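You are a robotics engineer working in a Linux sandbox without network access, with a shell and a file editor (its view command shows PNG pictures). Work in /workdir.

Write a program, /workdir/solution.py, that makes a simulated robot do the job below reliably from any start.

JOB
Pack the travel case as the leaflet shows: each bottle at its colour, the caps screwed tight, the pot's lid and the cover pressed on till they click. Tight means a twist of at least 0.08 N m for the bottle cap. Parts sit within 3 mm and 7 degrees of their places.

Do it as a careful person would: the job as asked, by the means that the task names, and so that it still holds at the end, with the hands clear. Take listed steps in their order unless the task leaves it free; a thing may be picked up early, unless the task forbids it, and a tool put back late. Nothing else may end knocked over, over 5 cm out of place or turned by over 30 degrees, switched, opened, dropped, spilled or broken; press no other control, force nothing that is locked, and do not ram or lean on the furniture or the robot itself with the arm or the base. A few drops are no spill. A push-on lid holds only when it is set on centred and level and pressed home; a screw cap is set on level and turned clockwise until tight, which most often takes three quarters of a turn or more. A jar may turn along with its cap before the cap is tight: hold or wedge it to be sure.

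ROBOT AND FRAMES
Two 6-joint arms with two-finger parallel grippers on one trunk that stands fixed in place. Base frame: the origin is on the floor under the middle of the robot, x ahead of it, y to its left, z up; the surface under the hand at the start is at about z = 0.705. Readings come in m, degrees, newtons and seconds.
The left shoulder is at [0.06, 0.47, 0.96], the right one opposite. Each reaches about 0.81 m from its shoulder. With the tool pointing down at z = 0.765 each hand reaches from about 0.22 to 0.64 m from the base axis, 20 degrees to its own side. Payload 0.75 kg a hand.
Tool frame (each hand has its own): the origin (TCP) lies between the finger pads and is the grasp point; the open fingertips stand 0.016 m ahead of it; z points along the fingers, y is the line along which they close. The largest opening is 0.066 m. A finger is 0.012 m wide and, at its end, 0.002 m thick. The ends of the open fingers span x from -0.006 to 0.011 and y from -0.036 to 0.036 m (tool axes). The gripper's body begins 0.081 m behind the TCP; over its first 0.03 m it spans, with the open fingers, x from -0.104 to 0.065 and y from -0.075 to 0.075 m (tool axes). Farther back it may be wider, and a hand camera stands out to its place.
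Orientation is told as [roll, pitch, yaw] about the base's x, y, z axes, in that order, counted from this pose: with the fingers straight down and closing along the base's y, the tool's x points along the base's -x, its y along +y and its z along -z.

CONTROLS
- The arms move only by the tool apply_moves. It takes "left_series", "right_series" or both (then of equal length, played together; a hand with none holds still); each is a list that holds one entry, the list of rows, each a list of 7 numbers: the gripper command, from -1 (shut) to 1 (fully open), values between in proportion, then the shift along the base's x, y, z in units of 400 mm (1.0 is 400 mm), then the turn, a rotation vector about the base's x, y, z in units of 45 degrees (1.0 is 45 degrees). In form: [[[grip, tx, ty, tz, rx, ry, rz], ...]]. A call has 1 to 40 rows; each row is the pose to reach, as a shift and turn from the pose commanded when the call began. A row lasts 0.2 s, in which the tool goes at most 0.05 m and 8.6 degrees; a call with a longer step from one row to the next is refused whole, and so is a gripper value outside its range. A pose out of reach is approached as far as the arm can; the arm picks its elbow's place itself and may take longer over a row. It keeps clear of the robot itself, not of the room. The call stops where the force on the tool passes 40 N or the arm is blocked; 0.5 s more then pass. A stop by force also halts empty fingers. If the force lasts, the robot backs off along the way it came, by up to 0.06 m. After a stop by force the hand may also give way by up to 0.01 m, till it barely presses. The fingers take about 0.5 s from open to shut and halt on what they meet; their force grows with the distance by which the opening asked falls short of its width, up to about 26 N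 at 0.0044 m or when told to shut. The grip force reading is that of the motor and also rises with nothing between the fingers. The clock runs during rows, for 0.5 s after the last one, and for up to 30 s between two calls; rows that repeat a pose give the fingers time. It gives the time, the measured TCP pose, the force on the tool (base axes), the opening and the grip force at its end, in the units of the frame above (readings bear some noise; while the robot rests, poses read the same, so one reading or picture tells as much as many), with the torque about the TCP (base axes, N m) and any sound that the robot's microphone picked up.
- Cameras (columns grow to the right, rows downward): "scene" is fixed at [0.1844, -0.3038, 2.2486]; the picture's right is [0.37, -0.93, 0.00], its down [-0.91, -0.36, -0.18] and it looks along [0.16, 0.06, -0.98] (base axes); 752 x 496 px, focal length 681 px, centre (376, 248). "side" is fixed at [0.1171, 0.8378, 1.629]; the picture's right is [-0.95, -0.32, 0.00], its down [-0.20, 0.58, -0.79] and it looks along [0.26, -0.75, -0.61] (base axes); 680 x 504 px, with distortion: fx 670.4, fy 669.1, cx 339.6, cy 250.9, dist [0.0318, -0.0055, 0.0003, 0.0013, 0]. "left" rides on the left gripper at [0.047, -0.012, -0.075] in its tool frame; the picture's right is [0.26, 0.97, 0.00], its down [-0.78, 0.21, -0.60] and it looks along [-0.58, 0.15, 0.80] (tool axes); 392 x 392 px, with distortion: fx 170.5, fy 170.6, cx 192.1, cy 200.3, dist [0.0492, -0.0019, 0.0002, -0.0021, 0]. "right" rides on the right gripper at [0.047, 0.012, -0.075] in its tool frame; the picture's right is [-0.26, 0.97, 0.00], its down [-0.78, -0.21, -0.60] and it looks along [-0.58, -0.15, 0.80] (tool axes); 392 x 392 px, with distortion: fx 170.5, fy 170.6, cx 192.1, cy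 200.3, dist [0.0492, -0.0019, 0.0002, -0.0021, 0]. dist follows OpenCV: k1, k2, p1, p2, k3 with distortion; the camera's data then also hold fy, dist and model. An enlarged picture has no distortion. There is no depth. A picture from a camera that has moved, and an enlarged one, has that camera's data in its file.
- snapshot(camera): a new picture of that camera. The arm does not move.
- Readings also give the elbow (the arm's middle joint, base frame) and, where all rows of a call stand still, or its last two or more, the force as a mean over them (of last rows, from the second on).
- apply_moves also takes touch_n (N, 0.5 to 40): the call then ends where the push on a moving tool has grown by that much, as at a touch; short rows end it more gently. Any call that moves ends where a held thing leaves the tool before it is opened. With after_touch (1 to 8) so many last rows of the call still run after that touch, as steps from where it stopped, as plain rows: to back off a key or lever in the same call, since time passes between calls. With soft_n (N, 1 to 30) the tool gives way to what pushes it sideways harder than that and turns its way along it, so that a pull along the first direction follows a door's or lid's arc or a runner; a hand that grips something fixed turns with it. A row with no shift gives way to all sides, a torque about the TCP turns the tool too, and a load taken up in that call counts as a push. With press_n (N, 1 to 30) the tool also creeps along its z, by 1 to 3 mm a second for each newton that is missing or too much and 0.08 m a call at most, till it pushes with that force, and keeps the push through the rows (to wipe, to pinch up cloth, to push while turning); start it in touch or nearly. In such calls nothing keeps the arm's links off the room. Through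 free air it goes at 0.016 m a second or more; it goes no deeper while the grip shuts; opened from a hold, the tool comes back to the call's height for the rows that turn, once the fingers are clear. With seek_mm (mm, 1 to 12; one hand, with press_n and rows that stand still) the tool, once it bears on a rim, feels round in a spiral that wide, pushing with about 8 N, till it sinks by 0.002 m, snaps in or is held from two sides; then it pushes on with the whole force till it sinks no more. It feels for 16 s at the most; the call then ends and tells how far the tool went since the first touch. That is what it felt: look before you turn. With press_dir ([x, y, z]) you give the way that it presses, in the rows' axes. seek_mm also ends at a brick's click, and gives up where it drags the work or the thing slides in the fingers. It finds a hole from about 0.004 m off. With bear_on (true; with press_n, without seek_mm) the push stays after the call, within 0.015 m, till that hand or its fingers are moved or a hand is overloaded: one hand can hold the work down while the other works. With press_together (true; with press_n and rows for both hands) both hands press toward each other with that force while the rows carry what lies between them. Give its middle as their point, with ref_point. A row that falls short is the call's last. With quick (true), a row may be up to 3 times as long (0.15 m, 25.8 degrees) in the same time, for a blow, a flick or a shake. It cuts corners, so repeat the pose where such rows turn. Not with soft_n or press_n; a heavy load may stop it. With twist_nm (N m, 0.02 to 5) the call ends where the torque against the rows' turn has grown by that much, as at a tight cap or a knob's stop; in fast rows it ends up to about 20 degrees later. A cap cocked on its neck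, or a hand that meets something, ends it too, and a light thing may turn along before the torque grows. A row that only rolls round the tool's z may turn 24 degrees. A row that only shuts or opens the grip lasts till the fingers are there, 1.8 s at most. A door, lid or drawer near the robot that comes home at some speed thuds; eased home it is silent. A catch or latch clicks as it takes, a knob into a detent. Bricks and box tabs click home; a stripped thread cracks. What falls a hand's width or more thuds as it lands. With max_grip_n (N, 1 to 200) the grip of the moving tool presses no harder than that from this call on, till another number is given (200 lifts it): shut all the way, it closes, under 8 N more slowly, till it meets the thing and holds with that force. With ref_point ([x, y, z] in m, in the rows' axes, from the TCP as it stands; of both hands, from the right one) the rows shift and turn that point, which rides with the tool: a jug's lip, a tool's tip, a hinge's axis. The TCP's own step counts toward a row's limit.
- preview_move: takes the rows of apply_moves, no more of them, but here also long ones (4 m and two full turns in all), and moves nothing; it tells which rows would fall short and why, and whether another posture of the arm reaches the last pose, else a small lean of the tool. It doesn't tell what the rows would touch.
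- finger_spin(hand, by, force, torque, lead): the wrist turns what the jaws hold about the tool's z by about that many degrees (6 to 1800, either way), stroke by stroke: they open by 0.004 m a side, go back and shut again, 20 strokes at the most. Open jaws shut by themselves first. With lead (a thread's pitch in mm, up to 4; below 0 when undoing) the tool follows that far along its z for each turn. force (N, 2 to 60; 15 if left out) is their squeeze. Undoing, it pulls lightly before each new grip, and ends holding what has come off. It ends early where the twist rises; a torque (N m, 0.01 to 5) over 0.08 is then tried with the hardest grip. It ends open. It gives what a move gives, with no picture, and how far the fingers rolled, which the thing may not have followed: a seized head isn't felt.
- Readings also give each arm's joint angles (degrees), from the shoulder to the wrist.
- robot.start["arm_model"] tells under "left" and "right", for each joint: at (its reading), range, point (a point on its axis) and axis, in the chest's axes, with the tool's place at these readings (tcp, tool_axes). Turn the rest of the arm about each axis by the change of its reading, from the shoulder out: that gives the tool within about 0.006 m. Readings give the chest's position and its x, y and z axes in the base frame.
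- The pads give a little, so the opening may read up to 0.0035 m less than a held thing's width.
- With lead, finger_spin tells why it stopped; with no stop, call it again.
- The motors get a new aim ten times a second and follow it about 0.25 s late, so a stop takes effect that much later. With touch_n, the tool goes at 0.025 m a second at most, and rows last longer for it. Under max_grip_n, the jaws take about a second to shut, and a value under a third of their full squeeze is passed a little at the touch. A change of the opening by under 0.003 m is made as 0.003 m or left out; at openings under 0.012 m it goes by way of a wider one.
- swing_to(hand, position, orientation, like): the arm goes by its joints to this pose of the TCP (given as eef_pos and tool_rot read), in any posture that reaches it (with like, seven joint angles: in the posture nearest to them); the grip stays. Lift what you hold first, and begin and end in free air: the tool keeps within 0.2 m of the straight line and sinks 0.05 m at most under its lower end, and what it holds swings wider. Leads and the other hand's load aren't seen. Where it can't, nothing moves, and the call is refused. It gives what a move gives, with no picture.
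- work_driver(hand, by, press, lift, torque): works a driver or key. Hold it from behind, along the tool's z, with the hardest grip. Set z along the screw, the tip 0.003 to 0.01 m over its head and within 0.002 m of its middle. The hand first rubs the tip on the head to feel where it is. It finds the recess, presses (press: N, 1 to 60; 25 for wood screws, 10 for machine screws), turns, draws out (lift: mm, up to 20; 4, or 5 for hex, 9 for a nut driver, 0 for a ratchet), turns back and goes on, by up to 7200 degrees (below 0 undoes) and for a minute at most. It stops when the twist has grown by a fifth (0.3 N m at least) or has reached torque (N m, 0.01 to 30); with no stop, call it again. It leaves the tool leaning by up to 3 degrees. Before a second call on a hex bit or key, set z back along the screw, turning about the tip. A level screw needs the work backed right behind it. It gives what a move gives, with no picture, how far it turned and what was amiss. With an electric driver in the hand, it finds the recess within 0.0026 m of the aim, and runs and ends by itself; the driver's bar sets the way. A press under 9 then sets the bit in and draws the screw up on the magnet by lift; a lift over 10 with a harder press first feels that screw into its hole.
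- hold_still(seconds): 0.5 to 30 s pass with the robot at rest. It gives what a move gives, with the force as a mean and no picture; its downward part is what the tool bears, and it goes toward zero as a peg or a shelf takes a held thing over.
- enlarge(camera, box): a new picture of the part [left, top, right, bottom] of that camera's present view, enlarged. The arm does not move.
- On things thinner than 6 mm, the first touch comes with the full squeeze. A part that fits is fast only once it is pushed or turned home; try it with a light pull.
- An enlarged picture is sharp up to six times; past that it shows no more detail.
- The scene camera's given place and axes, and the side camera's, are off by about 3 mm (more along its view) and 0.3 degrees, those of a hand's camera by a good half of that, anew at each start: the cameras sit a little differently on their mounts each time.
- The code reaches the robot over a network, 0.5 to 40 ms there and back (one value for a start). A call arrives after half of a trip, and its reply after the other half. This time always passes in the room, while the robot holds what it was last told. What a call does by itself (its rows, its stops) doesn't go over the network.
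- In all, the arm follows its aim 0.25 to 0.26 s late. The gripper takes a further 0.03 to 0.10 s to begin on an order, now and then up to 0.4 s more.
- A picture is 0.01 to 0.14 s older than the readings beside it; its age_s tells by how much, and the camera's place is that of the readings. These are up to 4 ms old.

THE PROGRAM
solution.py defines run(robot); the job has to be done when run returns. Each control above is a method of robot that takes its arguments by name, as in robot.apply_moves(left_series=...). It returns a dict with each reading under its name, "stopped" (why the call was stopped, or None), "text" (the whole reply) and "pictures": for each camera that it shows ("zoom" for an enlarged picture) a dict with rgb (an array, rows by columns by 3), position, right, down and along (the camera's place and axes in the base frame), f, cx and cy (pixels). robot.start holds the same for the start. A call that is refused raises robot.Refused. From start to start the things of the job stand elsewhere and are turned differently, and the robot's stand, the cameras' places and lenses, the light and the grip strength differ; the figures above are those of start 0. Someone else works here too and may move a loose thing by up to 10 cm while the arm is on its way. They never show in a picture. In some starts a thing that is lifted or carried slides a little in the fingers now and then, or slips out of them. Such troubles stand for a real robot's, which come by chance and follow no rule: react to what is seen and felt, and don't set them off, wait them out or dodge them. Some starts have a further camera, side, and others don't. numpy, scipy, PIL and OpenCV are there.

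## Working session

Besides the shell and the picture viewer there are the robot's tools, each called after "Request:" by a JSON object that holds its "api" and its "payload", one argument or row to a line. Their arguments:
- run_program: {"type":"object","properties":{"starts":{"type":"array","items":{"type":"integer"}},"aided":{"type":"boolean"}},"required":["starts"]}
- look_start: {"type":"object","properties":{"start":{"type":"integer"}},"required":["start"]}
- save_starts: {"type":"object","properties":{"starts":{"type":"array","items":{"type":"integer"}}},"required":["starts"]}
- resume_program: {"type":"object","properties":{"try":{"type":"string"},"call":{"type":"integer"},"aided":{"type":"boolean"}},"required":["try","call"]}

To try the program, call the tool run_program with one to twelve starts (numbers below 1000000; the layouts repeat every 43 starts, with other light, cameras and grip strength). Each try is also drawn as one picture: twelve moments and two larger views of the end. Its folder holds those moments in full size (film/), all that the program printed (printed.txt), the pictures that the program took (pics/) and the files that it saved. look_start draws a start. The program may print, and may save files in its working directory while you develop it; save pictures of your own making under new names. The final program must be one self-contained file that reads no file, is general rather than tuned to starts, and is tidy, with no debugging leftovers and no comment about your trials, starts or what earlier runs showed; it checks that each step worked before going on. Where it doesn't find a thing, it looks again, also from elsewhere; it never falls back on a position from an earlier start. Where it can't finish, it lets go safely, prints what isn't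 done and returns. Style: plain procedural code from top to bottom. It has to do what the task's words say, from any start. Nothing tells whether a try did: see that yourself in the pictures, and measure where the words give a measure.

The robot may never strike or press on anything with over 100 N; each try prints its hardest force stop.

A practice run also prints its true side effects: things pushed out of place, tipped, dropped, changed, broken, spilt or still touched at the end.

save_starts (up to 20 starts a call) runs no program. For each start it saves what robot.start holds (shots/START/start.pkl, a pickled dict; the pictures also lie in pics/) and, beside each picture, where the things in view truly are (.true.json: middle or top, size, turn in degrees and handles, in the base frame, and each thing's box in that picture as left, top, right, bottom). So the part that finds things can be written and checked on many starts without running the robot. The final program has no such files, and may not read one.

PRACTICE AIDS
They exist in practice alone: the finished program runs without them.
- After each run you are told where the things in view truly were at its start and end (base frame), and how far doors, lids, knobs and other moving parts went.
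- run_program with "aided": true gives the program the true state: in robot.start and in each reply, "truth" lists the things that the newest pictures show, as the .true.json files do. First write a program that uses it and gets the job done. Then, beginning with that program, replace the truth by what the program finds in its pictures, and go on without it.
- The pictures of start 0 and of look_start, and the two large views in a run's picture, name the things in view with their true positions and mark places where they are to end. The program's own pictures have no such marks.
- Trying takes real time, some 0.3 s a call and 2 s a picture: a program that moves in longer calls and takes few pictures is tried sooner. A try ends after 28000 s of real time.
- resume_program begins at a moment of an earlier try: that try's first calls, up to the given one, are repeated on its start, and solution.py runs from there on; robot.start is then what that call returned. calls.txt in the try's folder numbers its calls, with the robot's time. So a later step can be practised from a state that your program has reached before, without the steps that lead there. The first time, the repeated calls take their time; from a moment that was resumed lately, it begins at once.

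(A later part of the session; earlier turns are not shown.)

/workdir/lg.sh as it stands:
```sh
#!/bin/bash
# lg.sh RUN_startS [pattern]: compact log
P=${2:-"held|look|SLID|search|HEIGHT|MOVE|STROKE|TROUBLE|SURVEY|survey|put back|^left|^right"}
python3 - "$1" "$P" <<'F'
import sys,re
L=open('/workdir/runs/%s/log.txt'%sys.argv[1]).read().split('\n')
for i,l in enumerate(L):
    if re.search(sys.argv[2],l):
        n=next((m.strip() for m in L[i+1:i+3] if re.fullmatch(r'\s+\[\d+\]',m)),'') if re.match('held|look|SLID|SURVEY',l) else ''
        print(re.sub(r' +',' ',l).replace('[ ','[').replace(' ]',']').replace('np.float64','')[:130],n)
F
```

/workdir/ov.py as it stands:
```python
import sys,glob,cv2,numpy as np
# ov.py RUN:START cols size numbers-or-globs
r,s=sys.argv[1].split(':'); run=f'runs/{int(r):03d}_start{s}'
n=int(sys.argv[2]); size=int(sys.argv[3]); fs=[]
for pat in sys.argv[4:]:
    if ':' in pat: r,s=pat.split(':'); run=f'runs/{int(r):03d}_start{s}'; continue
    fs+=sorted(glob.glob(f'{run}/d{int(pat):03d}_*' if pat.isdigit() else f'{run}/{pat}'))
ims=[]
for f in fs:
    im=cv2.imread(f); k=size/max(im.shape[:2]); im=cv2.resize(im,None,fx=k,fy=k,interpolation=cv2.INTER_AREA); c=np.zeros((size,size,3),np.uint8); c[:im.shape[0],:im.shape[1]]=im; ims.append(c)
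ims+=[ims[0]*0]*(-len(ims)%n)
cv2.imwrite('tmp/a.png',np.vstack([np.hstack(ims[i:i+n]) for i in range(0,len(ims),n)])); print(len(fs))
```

View /workdir/tmp/a.png

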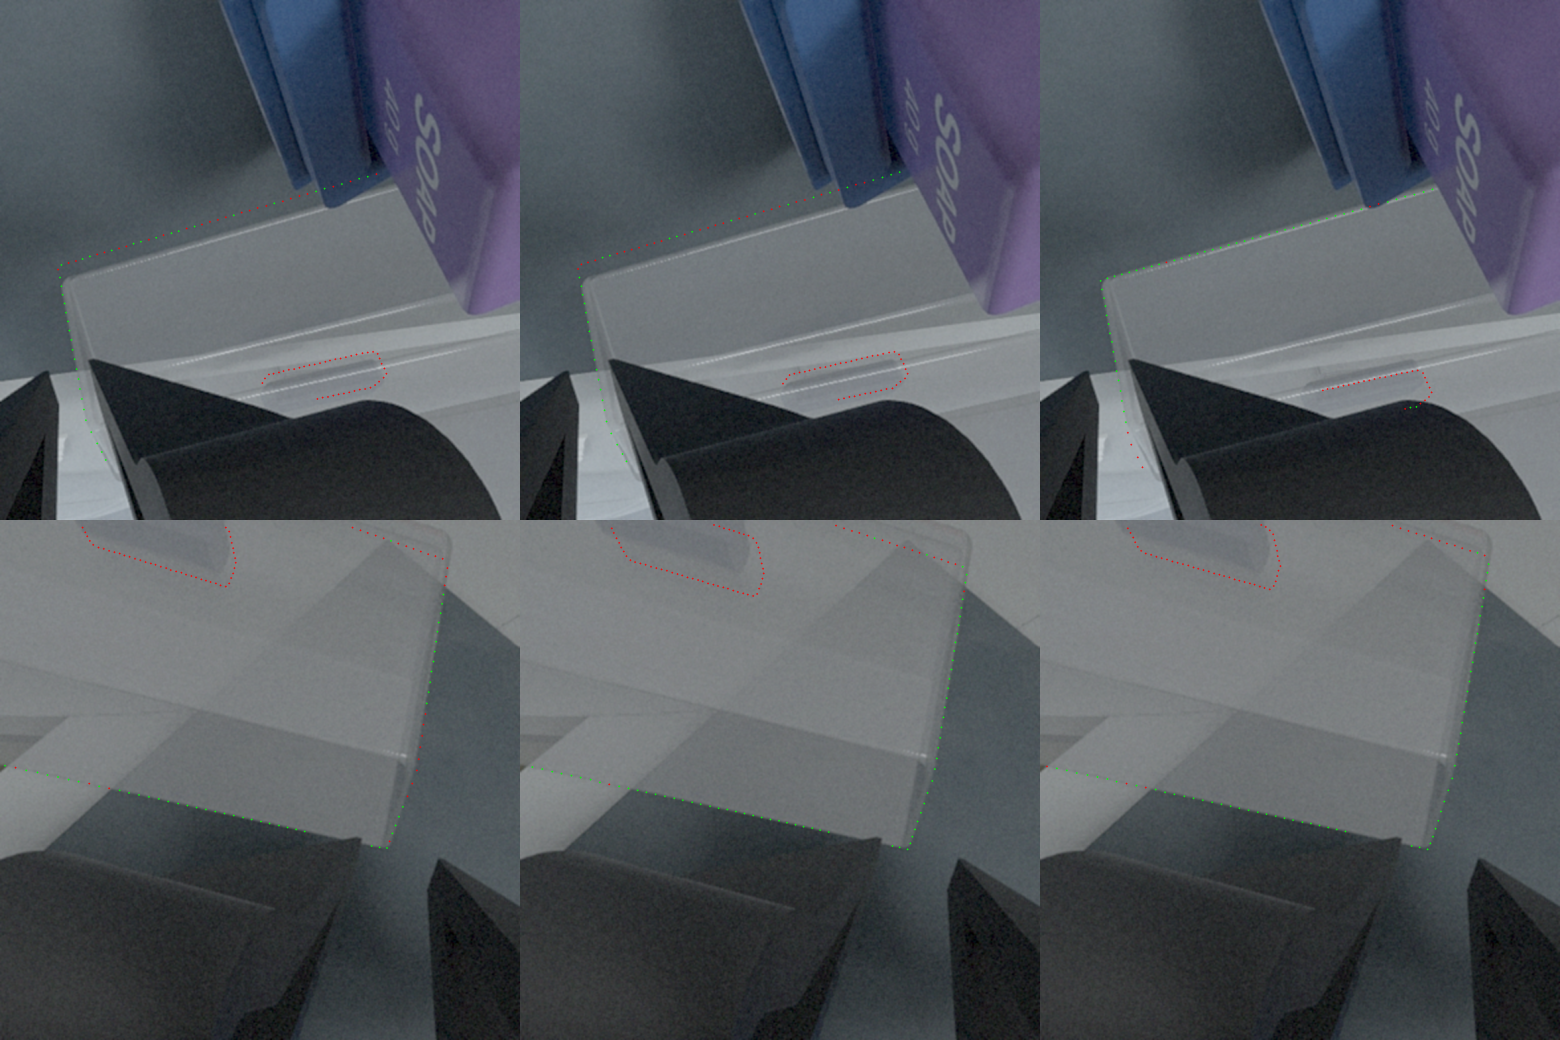

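```bash
cd /workdir && ./lg.sh 026_start63 "look case|HEIGHT cover|MOVE|TROUBLE" | sed -n '/MOVE soap/,$p' | cut -c1-100 | head -60; for s in 50 55 57 65 46 51 56; do ./lg.sh 026_start$s "look case|HEIGHT cover|MOVE cover" | sed -n '/MOVE cover/,$p' | cut -c1-80 | tr '\n' ';'; echo; done; grep -h -m1 "guess cover" runs/02[3-6]_start*/log.txt | awk '{printf "%s ",$4}'
```

```text
MOVE soap right True 0.036 t1113 
look case [-1. 2. -0.1] [-0. -0. 0.3] 0.92 [110]
MOVE cover right False 0.05 t1167 
MOVE cover right True 0.014 t1211 
look case [3. 0.6 -0.6] [0. -0. 1.2] 0.78 [121]
HEIGHT cover [0. 0. 0.] 10.4 [1.5 0.2] 
look case [-0.4 -0.5 -0.2] [0. -0. -0.6] 0.73 [124]
HEIGHT cover [0. 0. 0.] 11.0 [0.1 0.2] 
HEIGHT cover [1.3 0. 0.] 10.0 [2. 0.2] 
HEIGHT cover [0. 1.3 0.] 10.7 [1. 0.5] 
HEIGHT cover [-1.3 0. 0.] 10.7 [-0.3 -0.7] 
HEIGHT cover [-0. -1.3 0.] 10.7 [-0.3 -2.2] 
look case [-0.1 0.1 -0.1] [-0. -0. 0.2] 0.78 [131]
HEIGHT cover [2.6 0. 0.] 10.0 [2.6 -0.4] 
HEIGHT cover [1.6 2. 0.] 11.1 [1.7 1.2] 
HEIGHT cover [-0.6 2.5 0.] 10.7 [0.1 1.4] 
HEIGHT cover [-2.3 1.1 0.] 10.8 [-2. -0.3] 
HEIGHT cover [-2.3 -1.1 0.] 10.7 [-1.5 -1.9] 
HEIGHT cover [-0.6 -2.5 0.] 10.9 [-0.5 -3.7] 
HEIGHT cover [1.6 -2. 0.] 10.8 [2. -2.6] 
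TROUBLE the cover does not go into its place 
MOVE cover right True 0.014 t1451 
look case [2.9 0.2 -0.2] [0. -0. 1.1] 0.79 [144]
HEIGHT cover [0. 0. 0.] 11.5 [-0.4 -0.6] 
look case [-0.8 0.1 -0.1] [0. -0. -0.5] 0.79 [147]
HEIGHT cover [0. 0. 0.] 10.4 [0.6 -0.2] 
HEIGHT cover [1.3 0. 0.] 11.4 [1.5 -0.] 
HEIGHT cover [0. 1.3 0.] 9.0 [1.2 1.] 
HEIGHT cover [-1.3 0. 0.] 11.5 [-2. -0.7] 
HEIGHT cover [-0. -1.3 0.] 11.4 [0.2 -1.4] 
look case [1. 1. 0.2] [0. -0. 0.8] 0.77 [154]
HEIGHT cover [2.6 0. 0.] 9.7 [2.7 -0.1] 
HEIGHT cover [1.6 2. 0.] 10.5 [2. 1.5] 
HEIGHT cover [-0.6 2.5 0.] 11.2 [-0.7 2.2] 
HEIGHT cover [-2.3 1.1 0.] 11.2 [-2. 0.8] 
HEIGHT cover [-2.3 -1.1 0.] 11.1 [-2. -0.7] 
HEIGHT cover [-0.6 -2.5 0.] 11.2 [-1. -4.3] 
HEIGHT cover [1.6 -2. 0.] 11.0 [1.7 -2.9] 
TROUBLE the cover does not go into its place 
MOVE cover right True 0.014 t1696 
look case [-0.1 0. -0.1] [-0. -0. -0.1] 0.72 [167]
HEIGHT cover [0. 0. 0.] 11.6 [0.3 0.7] 
look case [-0.7 0.1 -0.1] [0. -0. -0.2] 0.72 [170]
HEIGHT cover [0. 0. 0.] 10.5 [0.6 -0.1] 
HEIGHT cover [1.3 0. 0.] 10.3 [0.8 -0.] 
HEIGHT cover [0. 1.3 0.] 0.4 [0.6 0.5] 
MOVE cover right False 0.05 t1123 ;MOVE cover right True 0.014 t1170 ;look case [0.2 -0. 0.5] [-0. -0. 0.1] 0.66 [117];HEIGHT cover [0. 0. 0.] -0.1 [0.1 -0.1] ;
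MOVE cover right False 0.002 t1194 ;MOVE cover left False 0.05 t1244 ;MOVE cover right True 0.014 t1290 ;look case [-2.9 -1.3 -0.7] [-0. -0. -0.1] 0.65 [124];HEIGHT cover [0. 0. 0.] -0.5 [0.1 0.6] ;
MOVE cover right False 0.002 t1006 ;MOVE cover left False 0.05 t1048 ;MOVE cover right True 0.014 t1094 ;look case [-1.3 -1. -0.] [-0. -0. -0.1] 0.73 [113];HEIGHT cover [0. 0. 0.] 3.8 [-0.9 0.6] ;
MOVE cover right False 0.05 t1169 ;MOVE cover left True 0.014 t1219 ;look case [-1.6 -0.4 -0.7] [-0. -0. -0.3] 0.87 [124];HEIGHT cover [0. 0. 0.] 9.6 [0.1 -1.1] ;look case [-0.2 -0.3 -0.3] [-0. -0. 0.1] 0.88 [127];HEIGHT cover [0. 0. 0.] 2.0 [-0.6 -2.1] ;
MOVE cover right False 0.05 t1039 ;MOVE cover right True 0.014 t1091 ;MOVE cover right True 0.014 t1118 ;MOVE cover right True 0.014 t1145 ;look case [0.7 0.7 0.1] [-0. -0. 0.4] 0.67 [118];HEIGHT cover [0. 0. 0.] 19.4 [-0.8 1.7] ;look case [0. -0.1 0.] [-0. -0. -0.] 0.67 [121];HEIGHT cover [0. 0. 0.] -0.4 [-1. 0.5] ;
MOVE cover right False 0.002 t1018 ;MOVE cover right False 0.05 t1071 ;MOVE cover right True 0.014 t1121 ;look case [1.8 2.3 0.6] [-0. -0. 0.5] 0.63 [115];HEIGHT cover [0. 0. 0.] 0.4 [0.5 -0.9] ;
MOVE cover right False 0.05 t1067 ;MOVE cover right True 0.014 t1115 ;look case [3.4 1.5 0.3] [0. 0. 0.1] 0.87 [115];HEIGHT cover [0. 0. 0.] 0.6 [-0.3 0.8] ;
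0.76 0.94 0.99 0.75 0.81 0.84 0.96 0.99 0.81 0.75 0.83 0.78 0.82 0.25 0.84 0.73 0.82 0.76 0.90 0.70 0.73 
```

```bash
cd /workdir && for s in 50 63 55 57 65 46 51 56 53 71 49; do grep -h "^look case" runs/026_start$s/log.txt | sed 's/[][]/ /g' | awk '{printf "%s(%s) ",$8,$9}'; echo; done | cut -c1-260; python3 ov.py 26:63 3 520 121 124 122 26:50 117 26:65 124 26:51 115
```

```text
0.2(0.84) 0.2(0.77) -0.3(0.73) 0.1(0.77) 0.1(0.74) -1.6(0.77) -1.(0.68) -0.3(0.65) -0.2(0.75) 0.1(0.92) 0.1(0.66) 
-0.(0.89) 0.6(0.88) -0.6(0.88) -0.2(0.69) -0.1(0.67) 0.2(0.74) -0.9(0.63) 0.3(0.69) 0.3(0.92) 1.2(0.78) -0.6(0.73) 0.2(0.78) 1.1(0.79) -0.5(0.79) 0.8(0.77) -0.1(0.72) -0.2(0.72) 
0.2(0.84) -0.4(0.85) 0.5(0.77) -0.1(0.90) -0.3(0.69) 0.7(0.82) -0.3(0.88) -0.4(0.70) -0.3(0.87) 0.5(0.70) -0.1(0.74) -0.1(0.65) 
-0.1(0.85) -0.2(0.77) 0.1(0.83) -0.2(0.90) -0.1(0.85) -0.9(0.81) -0.3(0.88) -0.(0.93) 0.(0.99) 0.2(0.83) -0.1(0.73) 
-0.2(0.75) -0.3(0.90) -0.1(0.70) 0.2(0.68) 0.2(0.78) -0.(0.76) -1.9(0.60) -0.3(0.74) -0.4(0.86) 0.2(0.82) -0.1(0.78) 0.(0.75) -0.3(0.87) 0.1(0.88) 
-0.(0.82) -0.2(0.92) 0.5(0.86) -0.1(0.86) -0.1(0.75) 0.(0.77) -0.4(0.87) -0.3(0.74) 0.2(0.62) 0.1(0.88) 0.1(0.87) 0.4(0.67) -0.(0.67) 
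0.(0.85) -0.(0.86) -0.(0.74) -0.1(0.70) 0.2(0.76) -0.3(0.78) 0.4(0.81) 0.4(0.83) -0.2(0.79) -0.6(0.78) 0.1(0.96) 0.2(0.89) 0.5(0.63) 
0.2(0.84) -0.(0.82) 0.1(0.69) 0.4(0.80) -0.1(0.72) 1.1(0.84) 0.2(0.88) -0.1(0.71) -0.2(0.72) 0.1(0.94) 0.1(0.87) 
-0.1(0.83) 0.3(0.83) -0.5(0.80) -0.8(0.87) -0.(0.80) -0.1(0.80) 0.1(0.78) -0.3(0.76) 0.1(0.86) -0.8(0.82) -0.6(0.75) -0.1(0.77) 0.1(0.79) 0.3(0.96) 
-0.5(0.88) -0.1(0.80) -0.2(0.86) 0.3(0.71) -0.(0.73) -0.(0.82) -0.1(0.85) 0.2(0.57) 0.(0.65) 0.3(0.82) -0.1(0.66) 
0.1(0.72) -0.4(0.82) 0.9(0.76) -0.6(0.77) 0.1(0.88) 0.2(0.91) -0.5(0.67) -0.3(0.72) 0.4(0.83) 
6
```

View /workdir/tmp/a.png

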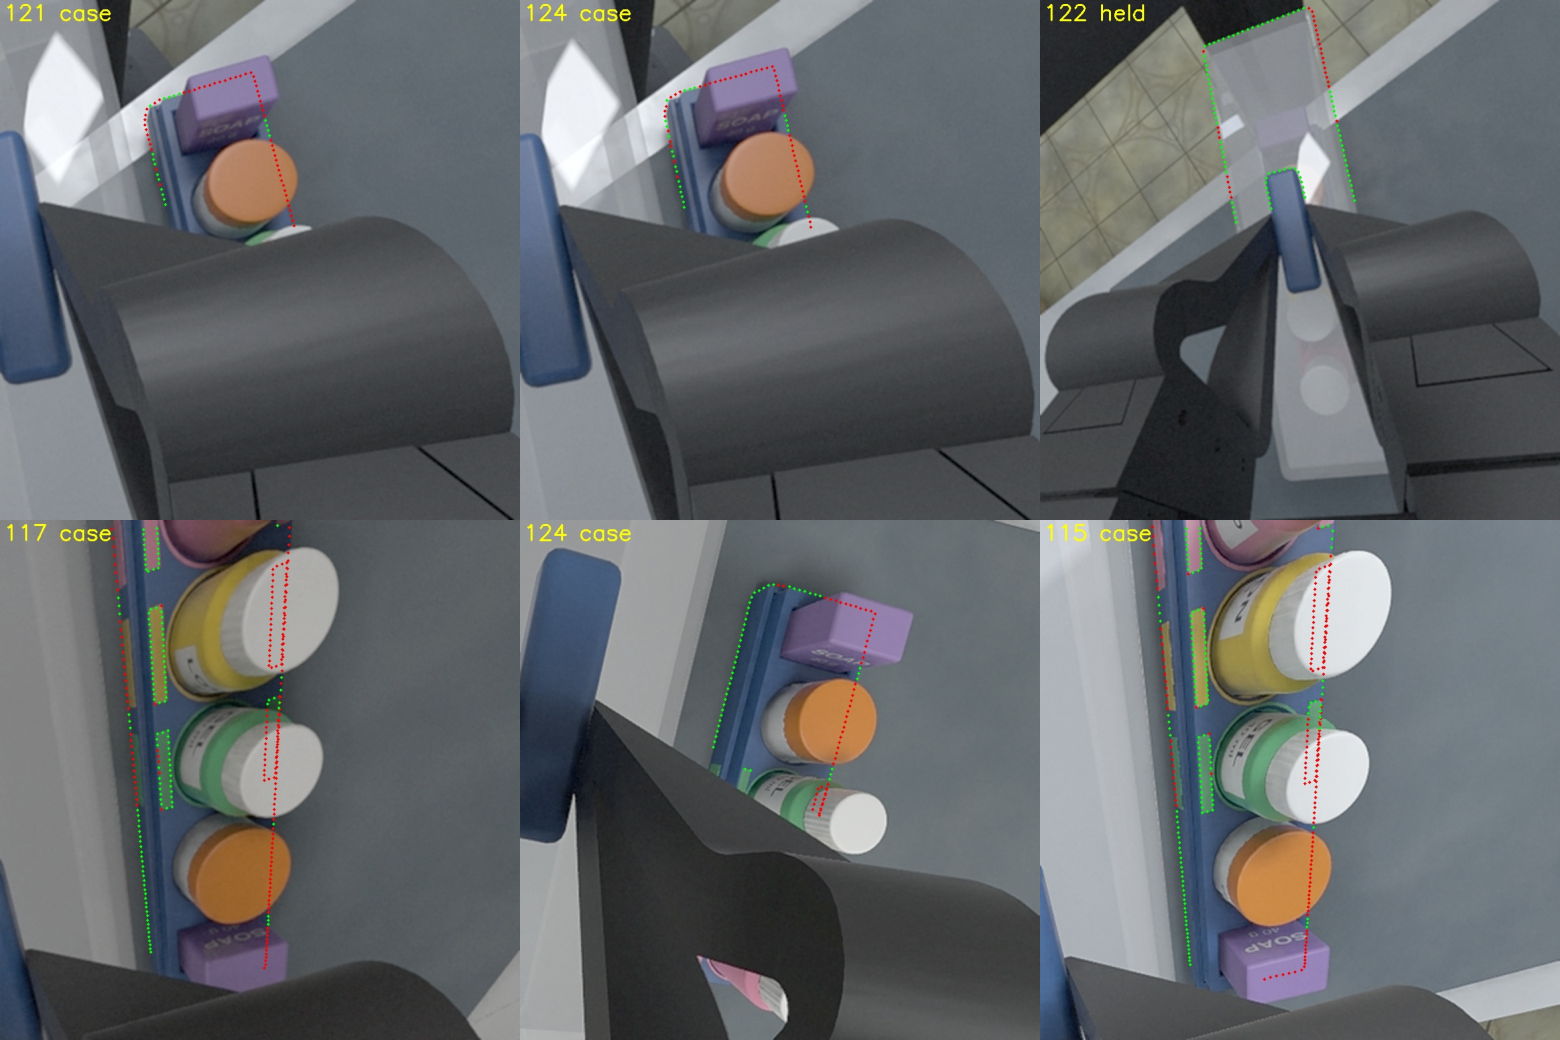

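```bash
cd /workdir && cut -c1-250 runs/028_start44/log.txt | head -20; grep -n "look pink cap" -B22 runs/026_start44/log.txt | tail -24 | cut -c1-170; python3 - <<'F'
import cv2,numpy as np
ims=[cv2.imread(f'/workdir/runs/028_start44/s{i:02d}.jpg') for i in range(8)]
cv2.imwrite('/workdir/tmp/a.png',np.vstack([np.hstack(ims[:4]),np.hstack(ims[4:])]))
F
```

```text
0 [('pink t', [0.39, 0.017, 0.757], 4), ('bottle', [0.388, 0.018, 0.793], 4)]
[0.3879, 0.0104, 0.8016] 0.0323 [-1.0, 0.5, -3.6] None
1 [('pink t', [0.39, 0.018, 0.758], 5), ('bottle', [0.387, 0.019, 0.794], 5)]
[0.3866, 0.0119, 0.8048] 0.0327 [-2.3, 3.7, -3.5] None
2 [('pink t', [0.392, 0.016, 0.756], 0), ('bottle', [0.392, 0.016, 0.792], 0)]
[0.386, 0.0128, 0.8085] 0.0327 [-1.2, 1.4, -4.8] None
3 [('pink t', [0.392, 0.017, 0.756], 1), ('bottle', [0.392, 0.017, 0.792], 1)]
[0.3858, 0.013, 0.815] 0.0327 [-0.4, 0.6, -5.1] None
4 [('pink t', [0.392, 0.017, 0.756], 1), ('bottle', [0.391, 0.017, 0.793], 1)]
[0.3856, 0.0132, 0.8231] 0.0327 [-0.4, 0.7, -6.0] None
5 [('pink t', [0.392, 0.016, 0.756], 0), ('bottle', [0.392, 0.016, 0.792], 0)]
[0.3865, 0.0123, 0.8306] 0.0327 [-0.7, 1.0, -6.1] None
6 [('pink t', [0.392, 0.016, 0.756], 0), ('bottle', [0.392, 0.016, 0.792], 0)]
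[0.3864, 0.0119, 0.8383] 0.0327 [-1.0, 0.7, -5.0] None
7 [('pink t', [0.392, 0.016, 0.756], 0), ('bottle', [0.392, 0.016, 0.792], 0)]
[0.387, 0.0116, 0.8468] 0.0327 [0.5, 0.3, -4.6] None
8 [('pink t', [0.392, 0.016, 0.756], 0), ('bottle', [0.392, 0.016, 0.792], 0)]
--
201-held cap [ 0.   0.  -0.2] [ 0.1 -0.  -0. ] 1.00
202-   [35]
203-STROKE 1 5 h0.2 False
204- back      t407 z99.1 [-0.3 -0.  -1. ] [-0.1 -0.2 -0.1] Fz-2 Mz-0.01 w31.0 
205- shut      t409 z98.8 [-0.1 -0.1 -0.7] [ 0.2  0.  -0.1] Fz0 Mz0.01 w24.1 
206-held cap [ 0.1  0.  -0.4] [-0.3 -0.   0. ] 0.98
207-   [36]
208- push      t412 z97.9 [ 0.1 -0.5 -1.1] [ 0.4 -0.2 -0.3] Fz17 Mz0.00 w24.1 
209- t144/0.30 t429 z93.4 [ 0.8 -1.1  3.4] [-0.1 -0.5 -0.6] Fz15 Mz0.14 w23.4 
210-held cap [-1.3  0.  -1.9] [-0.9  0.1  0. ] 0.84
211-   [37]
212-STROKE 2 13 h-2.9 False
213- back      t442 z95.0 [ 0.4 -0.2  0. ] [-0.3 -0.1 -0. ] Fz-3 Mz-0.02 w31.4 
214- shut      t443 z95.6 [-0.2 -1.  -0.5] [-0.4 -0.2 -0.4] Fz-1 Mz-0.04 w23.8 
215-held cap [-0.3  0.1 -1.5] [-0.2  0.2 -0. ] 0.98
216-   [38]
217- push      t446 z94.1 [-1.1 -0.8 -0.6] [-0.1 -0.2 -0.5] Fz17 Mz0.02 w23.8 
218- t-133/0.00 t447 z94.2 [0. 0. 0.] [0. 0. 0.] Fz3 Mz0.00 w23.8 {'stopped': 'stopped in row 3 (left hand): the torque grew by the amount asked; the commanded pose is n'
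219-held cap [ 0.1  0.  -0.7] [-0.  0.  0.] 0.98
220-   [39]
221-STROKE 3 16 h-1.3 True
222- open      t450 z94.2 [0.1 0.4 0. ] [ 0.1 -0.  -0.1] Fz1 Mz0.01 w32.7 
223:look pink cap [0.9 0.1 0. ] [-0. -0. -0.] 0.23
```

View /workdir/tmp/a.png

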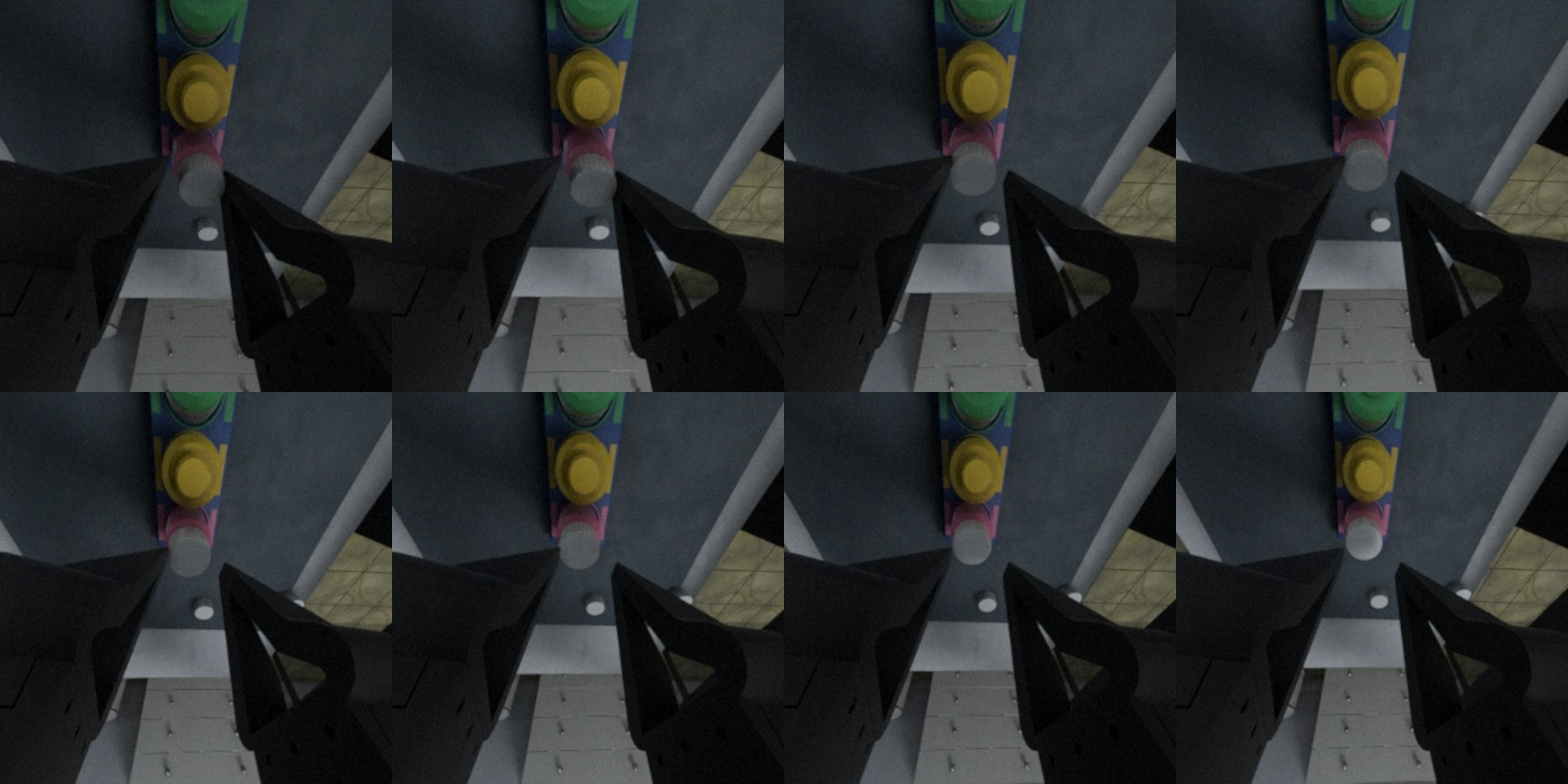

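```bash
cd /workdir && for k in bottle cap pot lid soap cover; do echo -n "$k: "; grep -h -A1 "^ open" runs/026_start*/log.txt | grep "^look.* $k \|^look $k" | awk '{printf "%s ",$NF}'; echo; done; grep -h "HEIGHT lid" runs/026_start*/log.txt | sed 's/\[[^]]*\]//g' | awk '{printf "%s ",$3}'; echo; python3 tang.py 026_start50 026_start49 026_start55| cut -c1-200; sed -n 1,200p runs/026_start46/log.txt | grep -c . ; grep -h "left the tool" runs/02[2-6]_start*/log.txt | cut -c1-60
```

```text
bottle: 0.99 0.87 0.88 0.94 0.95 0.96 0.81 0.89 0.93 0.92 0.86 0.85 0.91 0.91 0.93 0.88 0.89 0.80 0.90 0.82 0.88 0.91 0.92 0.91 0.97 0.95 0.98 0.97 0.88 0.88 0.87 0.89 0.93 0.85 0.86 0.95 
cap: 0.23 0.99 1.00 0.99 1.00 0.97 0.98 1.00 1.00 1.00 0.97 1.00 1.00 1.00 1.00 1.00 0.98 1.00 1.00 1.00 1.00 0.99 1.00 1.00 1.00 1.00 0.18 0.18 0.24 0.24 1.00 1.00 0.99 0.99 0.99 
pot: 1.00 1.00 1.00 1.00 1.00 1.00 1.00 1.00 1.00 1.00 1.00 
lid: 1.00 1.00 1.00 1.00 1.00 0.99 1.00 1.00 1.00 1.00 1.00 
soap: 0.92 0.95 0.99 1.00 0.98 0.98 0.99 0.96 0.99 1.00 0.95 
cover: 0.99 0.35 0.94 0.96 1.00 0.98 0.84 0.88 
0.2 -1.5 0.1 1.9 0.9 0.2 -0.1 0.7 -4.0 -0.3 -0.3 
026_start50
  pi | 13N 709 b159 F16/18 M0.12 lag0.7 | 16N 713 b290 F20/20 M0.13 lag1.0 | 19N 715 b281 F20/21 M0.10 lag0.8
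  gr | 13N 707 b148 F17/14 M0.05 lag0.4 | 16N 711 b285 F15/17 M0.13 lag0.7 | 19N 714 b290 F24/21 M0.13 lag0.4
  ye | 13N 707 b150 F14/15 M0.10 lag0.3 | 16N 712 b290 F20/20 M0.16 lag0.6 | 19N 714 b292 F22/21 M0.14 lag1.3
026_start49
  pi | 13N 712 b146 F19/19 M0.13 lag0.5 | 16N 720 b283 F25/20 M0.08 lag0.2 | 19N 721 b280 F21/17 M0.12 lag0.9
  ye | 13N 708 b107 F17/14 M0.14 lag0.4 | 16N 720 b284 F24/21 M0.14 lag0.7 | 19N 720 b290 F24/18 M0.07 lag0.4
  gr | 13N 712 b107 F21/19 M0.12 lag0.3 | 16N 711 b292 F22/16 M0.06 lag0.5 | 19N 714 b285 F24/15 M0.07 lag0.4
026_start55
  pi | 13N 710 b148 F17/14 M0.13 lag0.8 | 16N 712 b293 F22/16 M0.12 lag0.7 | 19N 720 b286 F21/17 M0.14 lag0.8
  ye | 13N 713 b120 F22/20 M0.07 lag0.9 | 16N 714 b285 F18/15 M0.13 lag0.9 | 19N 720 b290 F25/20 M0.17 lag0.7
  gr | 13N 709 b129 F20/14 M0.09 lag0.3 | 16N 715 b288 F22/19 M0.09 lag1.0 | 19N 715 b285 F24/16 M0.06 lag1.1
200
 lifted    t1107 z125.3 [0. 0. 0.] [0. 0. 0.] Fz-0 Mz-0.02 w
```

```bash
cd /workdir && grep -A2 "^ open" runs/026_start*/log.txt | grep -A1 "look.* 0\.[0-4][0-9]$" | cut -c1-120
```

```text
runs/026_start44/log.txt-look pink cap [0.9 0.1 0. ] [-0. -0. -0.] 0.23
runs/026_start44/log.txt-   [40]
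--
runs/026_start50/log.txt-look cover [ 1.3 -2.6  0. ] [-0.  -0.   1.2] 0.35
runs/026_start50/log.txt-   [119]
--
runs/026_start63/log.txt-look pink cap [-1.3  0.   0. ] [-0. -0. -0.] 0.18
runs/026_start63/log.txt-   [48]
--
runs/026_start63/log.txt-look yellow cap [0.6 0.5 0.1] [ 0. -0.  0.] 0.18
runs/026_start63/log.txt-   [69]
--
runs/026_start63/log.txt-look green cap [-0.2 -0.2  0.1] [-0. -0.  0.] 0.24
runs/026_start63/log.txt-   [90]
--
runs/026_start65/log.txt-look pink cap [-0.8  0.4  0.1] [-0.  0. -0.] 0.24
runs/026_start65/log.txt-   [45]
```

```bash
cd /workdir && python3 ov.py 26:44 3 480 40 26:50 119 26:63 48 69 90 26:65 45; grep -h -B8 "look pink cap.* 0.18\|look pink cap.* 0.24\|look yellow cap.* 0.18" runs/026_start6[35]/log.txt | cut -c1-130; grep -B14 "look cover.* 0.35" runs/026_start50/log.txt | cut -c1-150
```

```text
6
   [46]
 push      t549 z98.0 [-1.3 -0.1 -0.8] [-1.  -0.1  0.6] Fz21 Mz0.02 w23.8 
 t144/0.80 t563 z93.1 [ 1.1 -0.1  4.2] [-1.2 -0.6  0.2] Fz17 Mz0.08 w23.6 
held cap [-2.1 -0.1 -1.2] [ 1.3 -0.6  0.1] 0.44
SLID [-0.4 -0.  -5.6] [-0.4 -1.3  0. ] 1.00
   [47]
STROKE 5 19 h1.2 False
 open      t565 z92.3 [-0.1  1.7  0.8] [-0.2  0.2  0.3] Fz4 Mz-0.02 w32.6 
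look pink cap [-1.3  0.   0. ] [-0. -0. -0.] 0.18
--
   [67]
 push      t769 z95.5 [ 1.4  0.1 -1.1] [-0.7 -0.4  0.2] Fz22 Mz-0.02 w24.2 
 t144/0.80 t784 z88.9 [2.5 2.2 5.5] [-0.5 -0.9  0.2] Fz18 Mz0.08 w23.6 
held cap [-0.8 -0.1 -0.8] [ 1.8 -0.  -0. ] 0.55
SLID [ 2.2 -0.  -7.5] [-0.1 -5.5 -0. ] 0.99
   [68]
STROKE 4 19 h0.7 False
 open      t787 z86.7 [2.  0.1 2.2] [-0.   0.   0.1] Fz3 Mz0.02 w32.4 
look yellow cap [0.6 0.5 0.1] [ 0. -0.  0.] 0.18
--
held cap [-0.1  0.1 -0.2] [-0.  -0.2  0. ] 1.00
   [43]
 push      t476 z94.2 [ 0.1 -0.5 -0.7] [-0.2  0.3  0.1] Fz23 Mz-0.01 w23.8 
 t-117/0.00 t479 z94.2 [0. 0. 0.] [0. 0. 0.] Fz-1 Mz-0.01 w23.8 {'stopped': 'stopped in row 6 (left hand): the torque grew by the 
held cap [ 0.   0.  -0.7] [-0.   0.1  0. ] 1.00
   [44]
STROKE 4 19 h0.1 True
 open      t481 z94.3 [ 0.1  0.2 -0.1] [-0.  -0.  -0.1] Fz-1 Mz-0.03 w32.7 
look pink cap [-0.8  0.4  0.1] [-0.  0. -0.] 0.24
 low10     t1203 z134.1 [ 0.8 -0.7  1.3] [-0.1 -0.1  0.1] Fz2 Mz0.03 w13.1 
 low8      t1206 z131.7 [ 0.7 -0.2  1.1] [-0.   0.1 -0. ] Fz2 Mz0.02 w13.1 
 low5      t1206 z131.4 [ 0.5 -0.4 -1.2] [-0.1  0.1 -0. ] Fz1 Mz-0.01 w13.1 
 low3      t1208 z128.8 [ 0.8 -0.2 -1.2] [-0.1  0.1 -0. ] Fz1 Mz-0.02 w13.1 
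 low0      t1210 z126.8 [ 1.2  0.2 -1.8] [ 0.1 -0.   0.1] Fz2 Mz-0.06 w13.1 
 low5      t1212 z121.3 [ 0.2 -0.3 -1.3] [-0.1  0.   0.1] Fz3 Mz-0.11 w13.1 
 low0      t1213 z120.9 [ 0.1 -0.6 -5.9] [-0.2  0.1  0.1] Fz9 Mz-0.04 w13.1 
held cover [-0.7 -0.   0. ] [ 0.3 -0.2  0.1] 0.93
   [118]
HEIGHT cover [0. 0. 0.] -0.1 [ 0.1 -0.1]
STATE inserted cover 808
 push4     t1214 z120.4 [-0.2 -0.8 -5.4] [-0.4  0.2  0.1] Fz13 Mz-0.04 w13.1 
 push8     t1215 z119.6 [-0.3 -0.5 -4.6] [-0.4  0.3  0.1] Fz20 Mz-0.06 w13.1 {'heard': 'snap'}
 open      t1218 z123.2 [-3.   0.9 -3.6] [-0.1  0.5  0. ] Fz-4 Mz-0.02 w22.2 
look cover [ 1.3 -2.6  0. ] [-0.  -0.   1.2] 0.35
```

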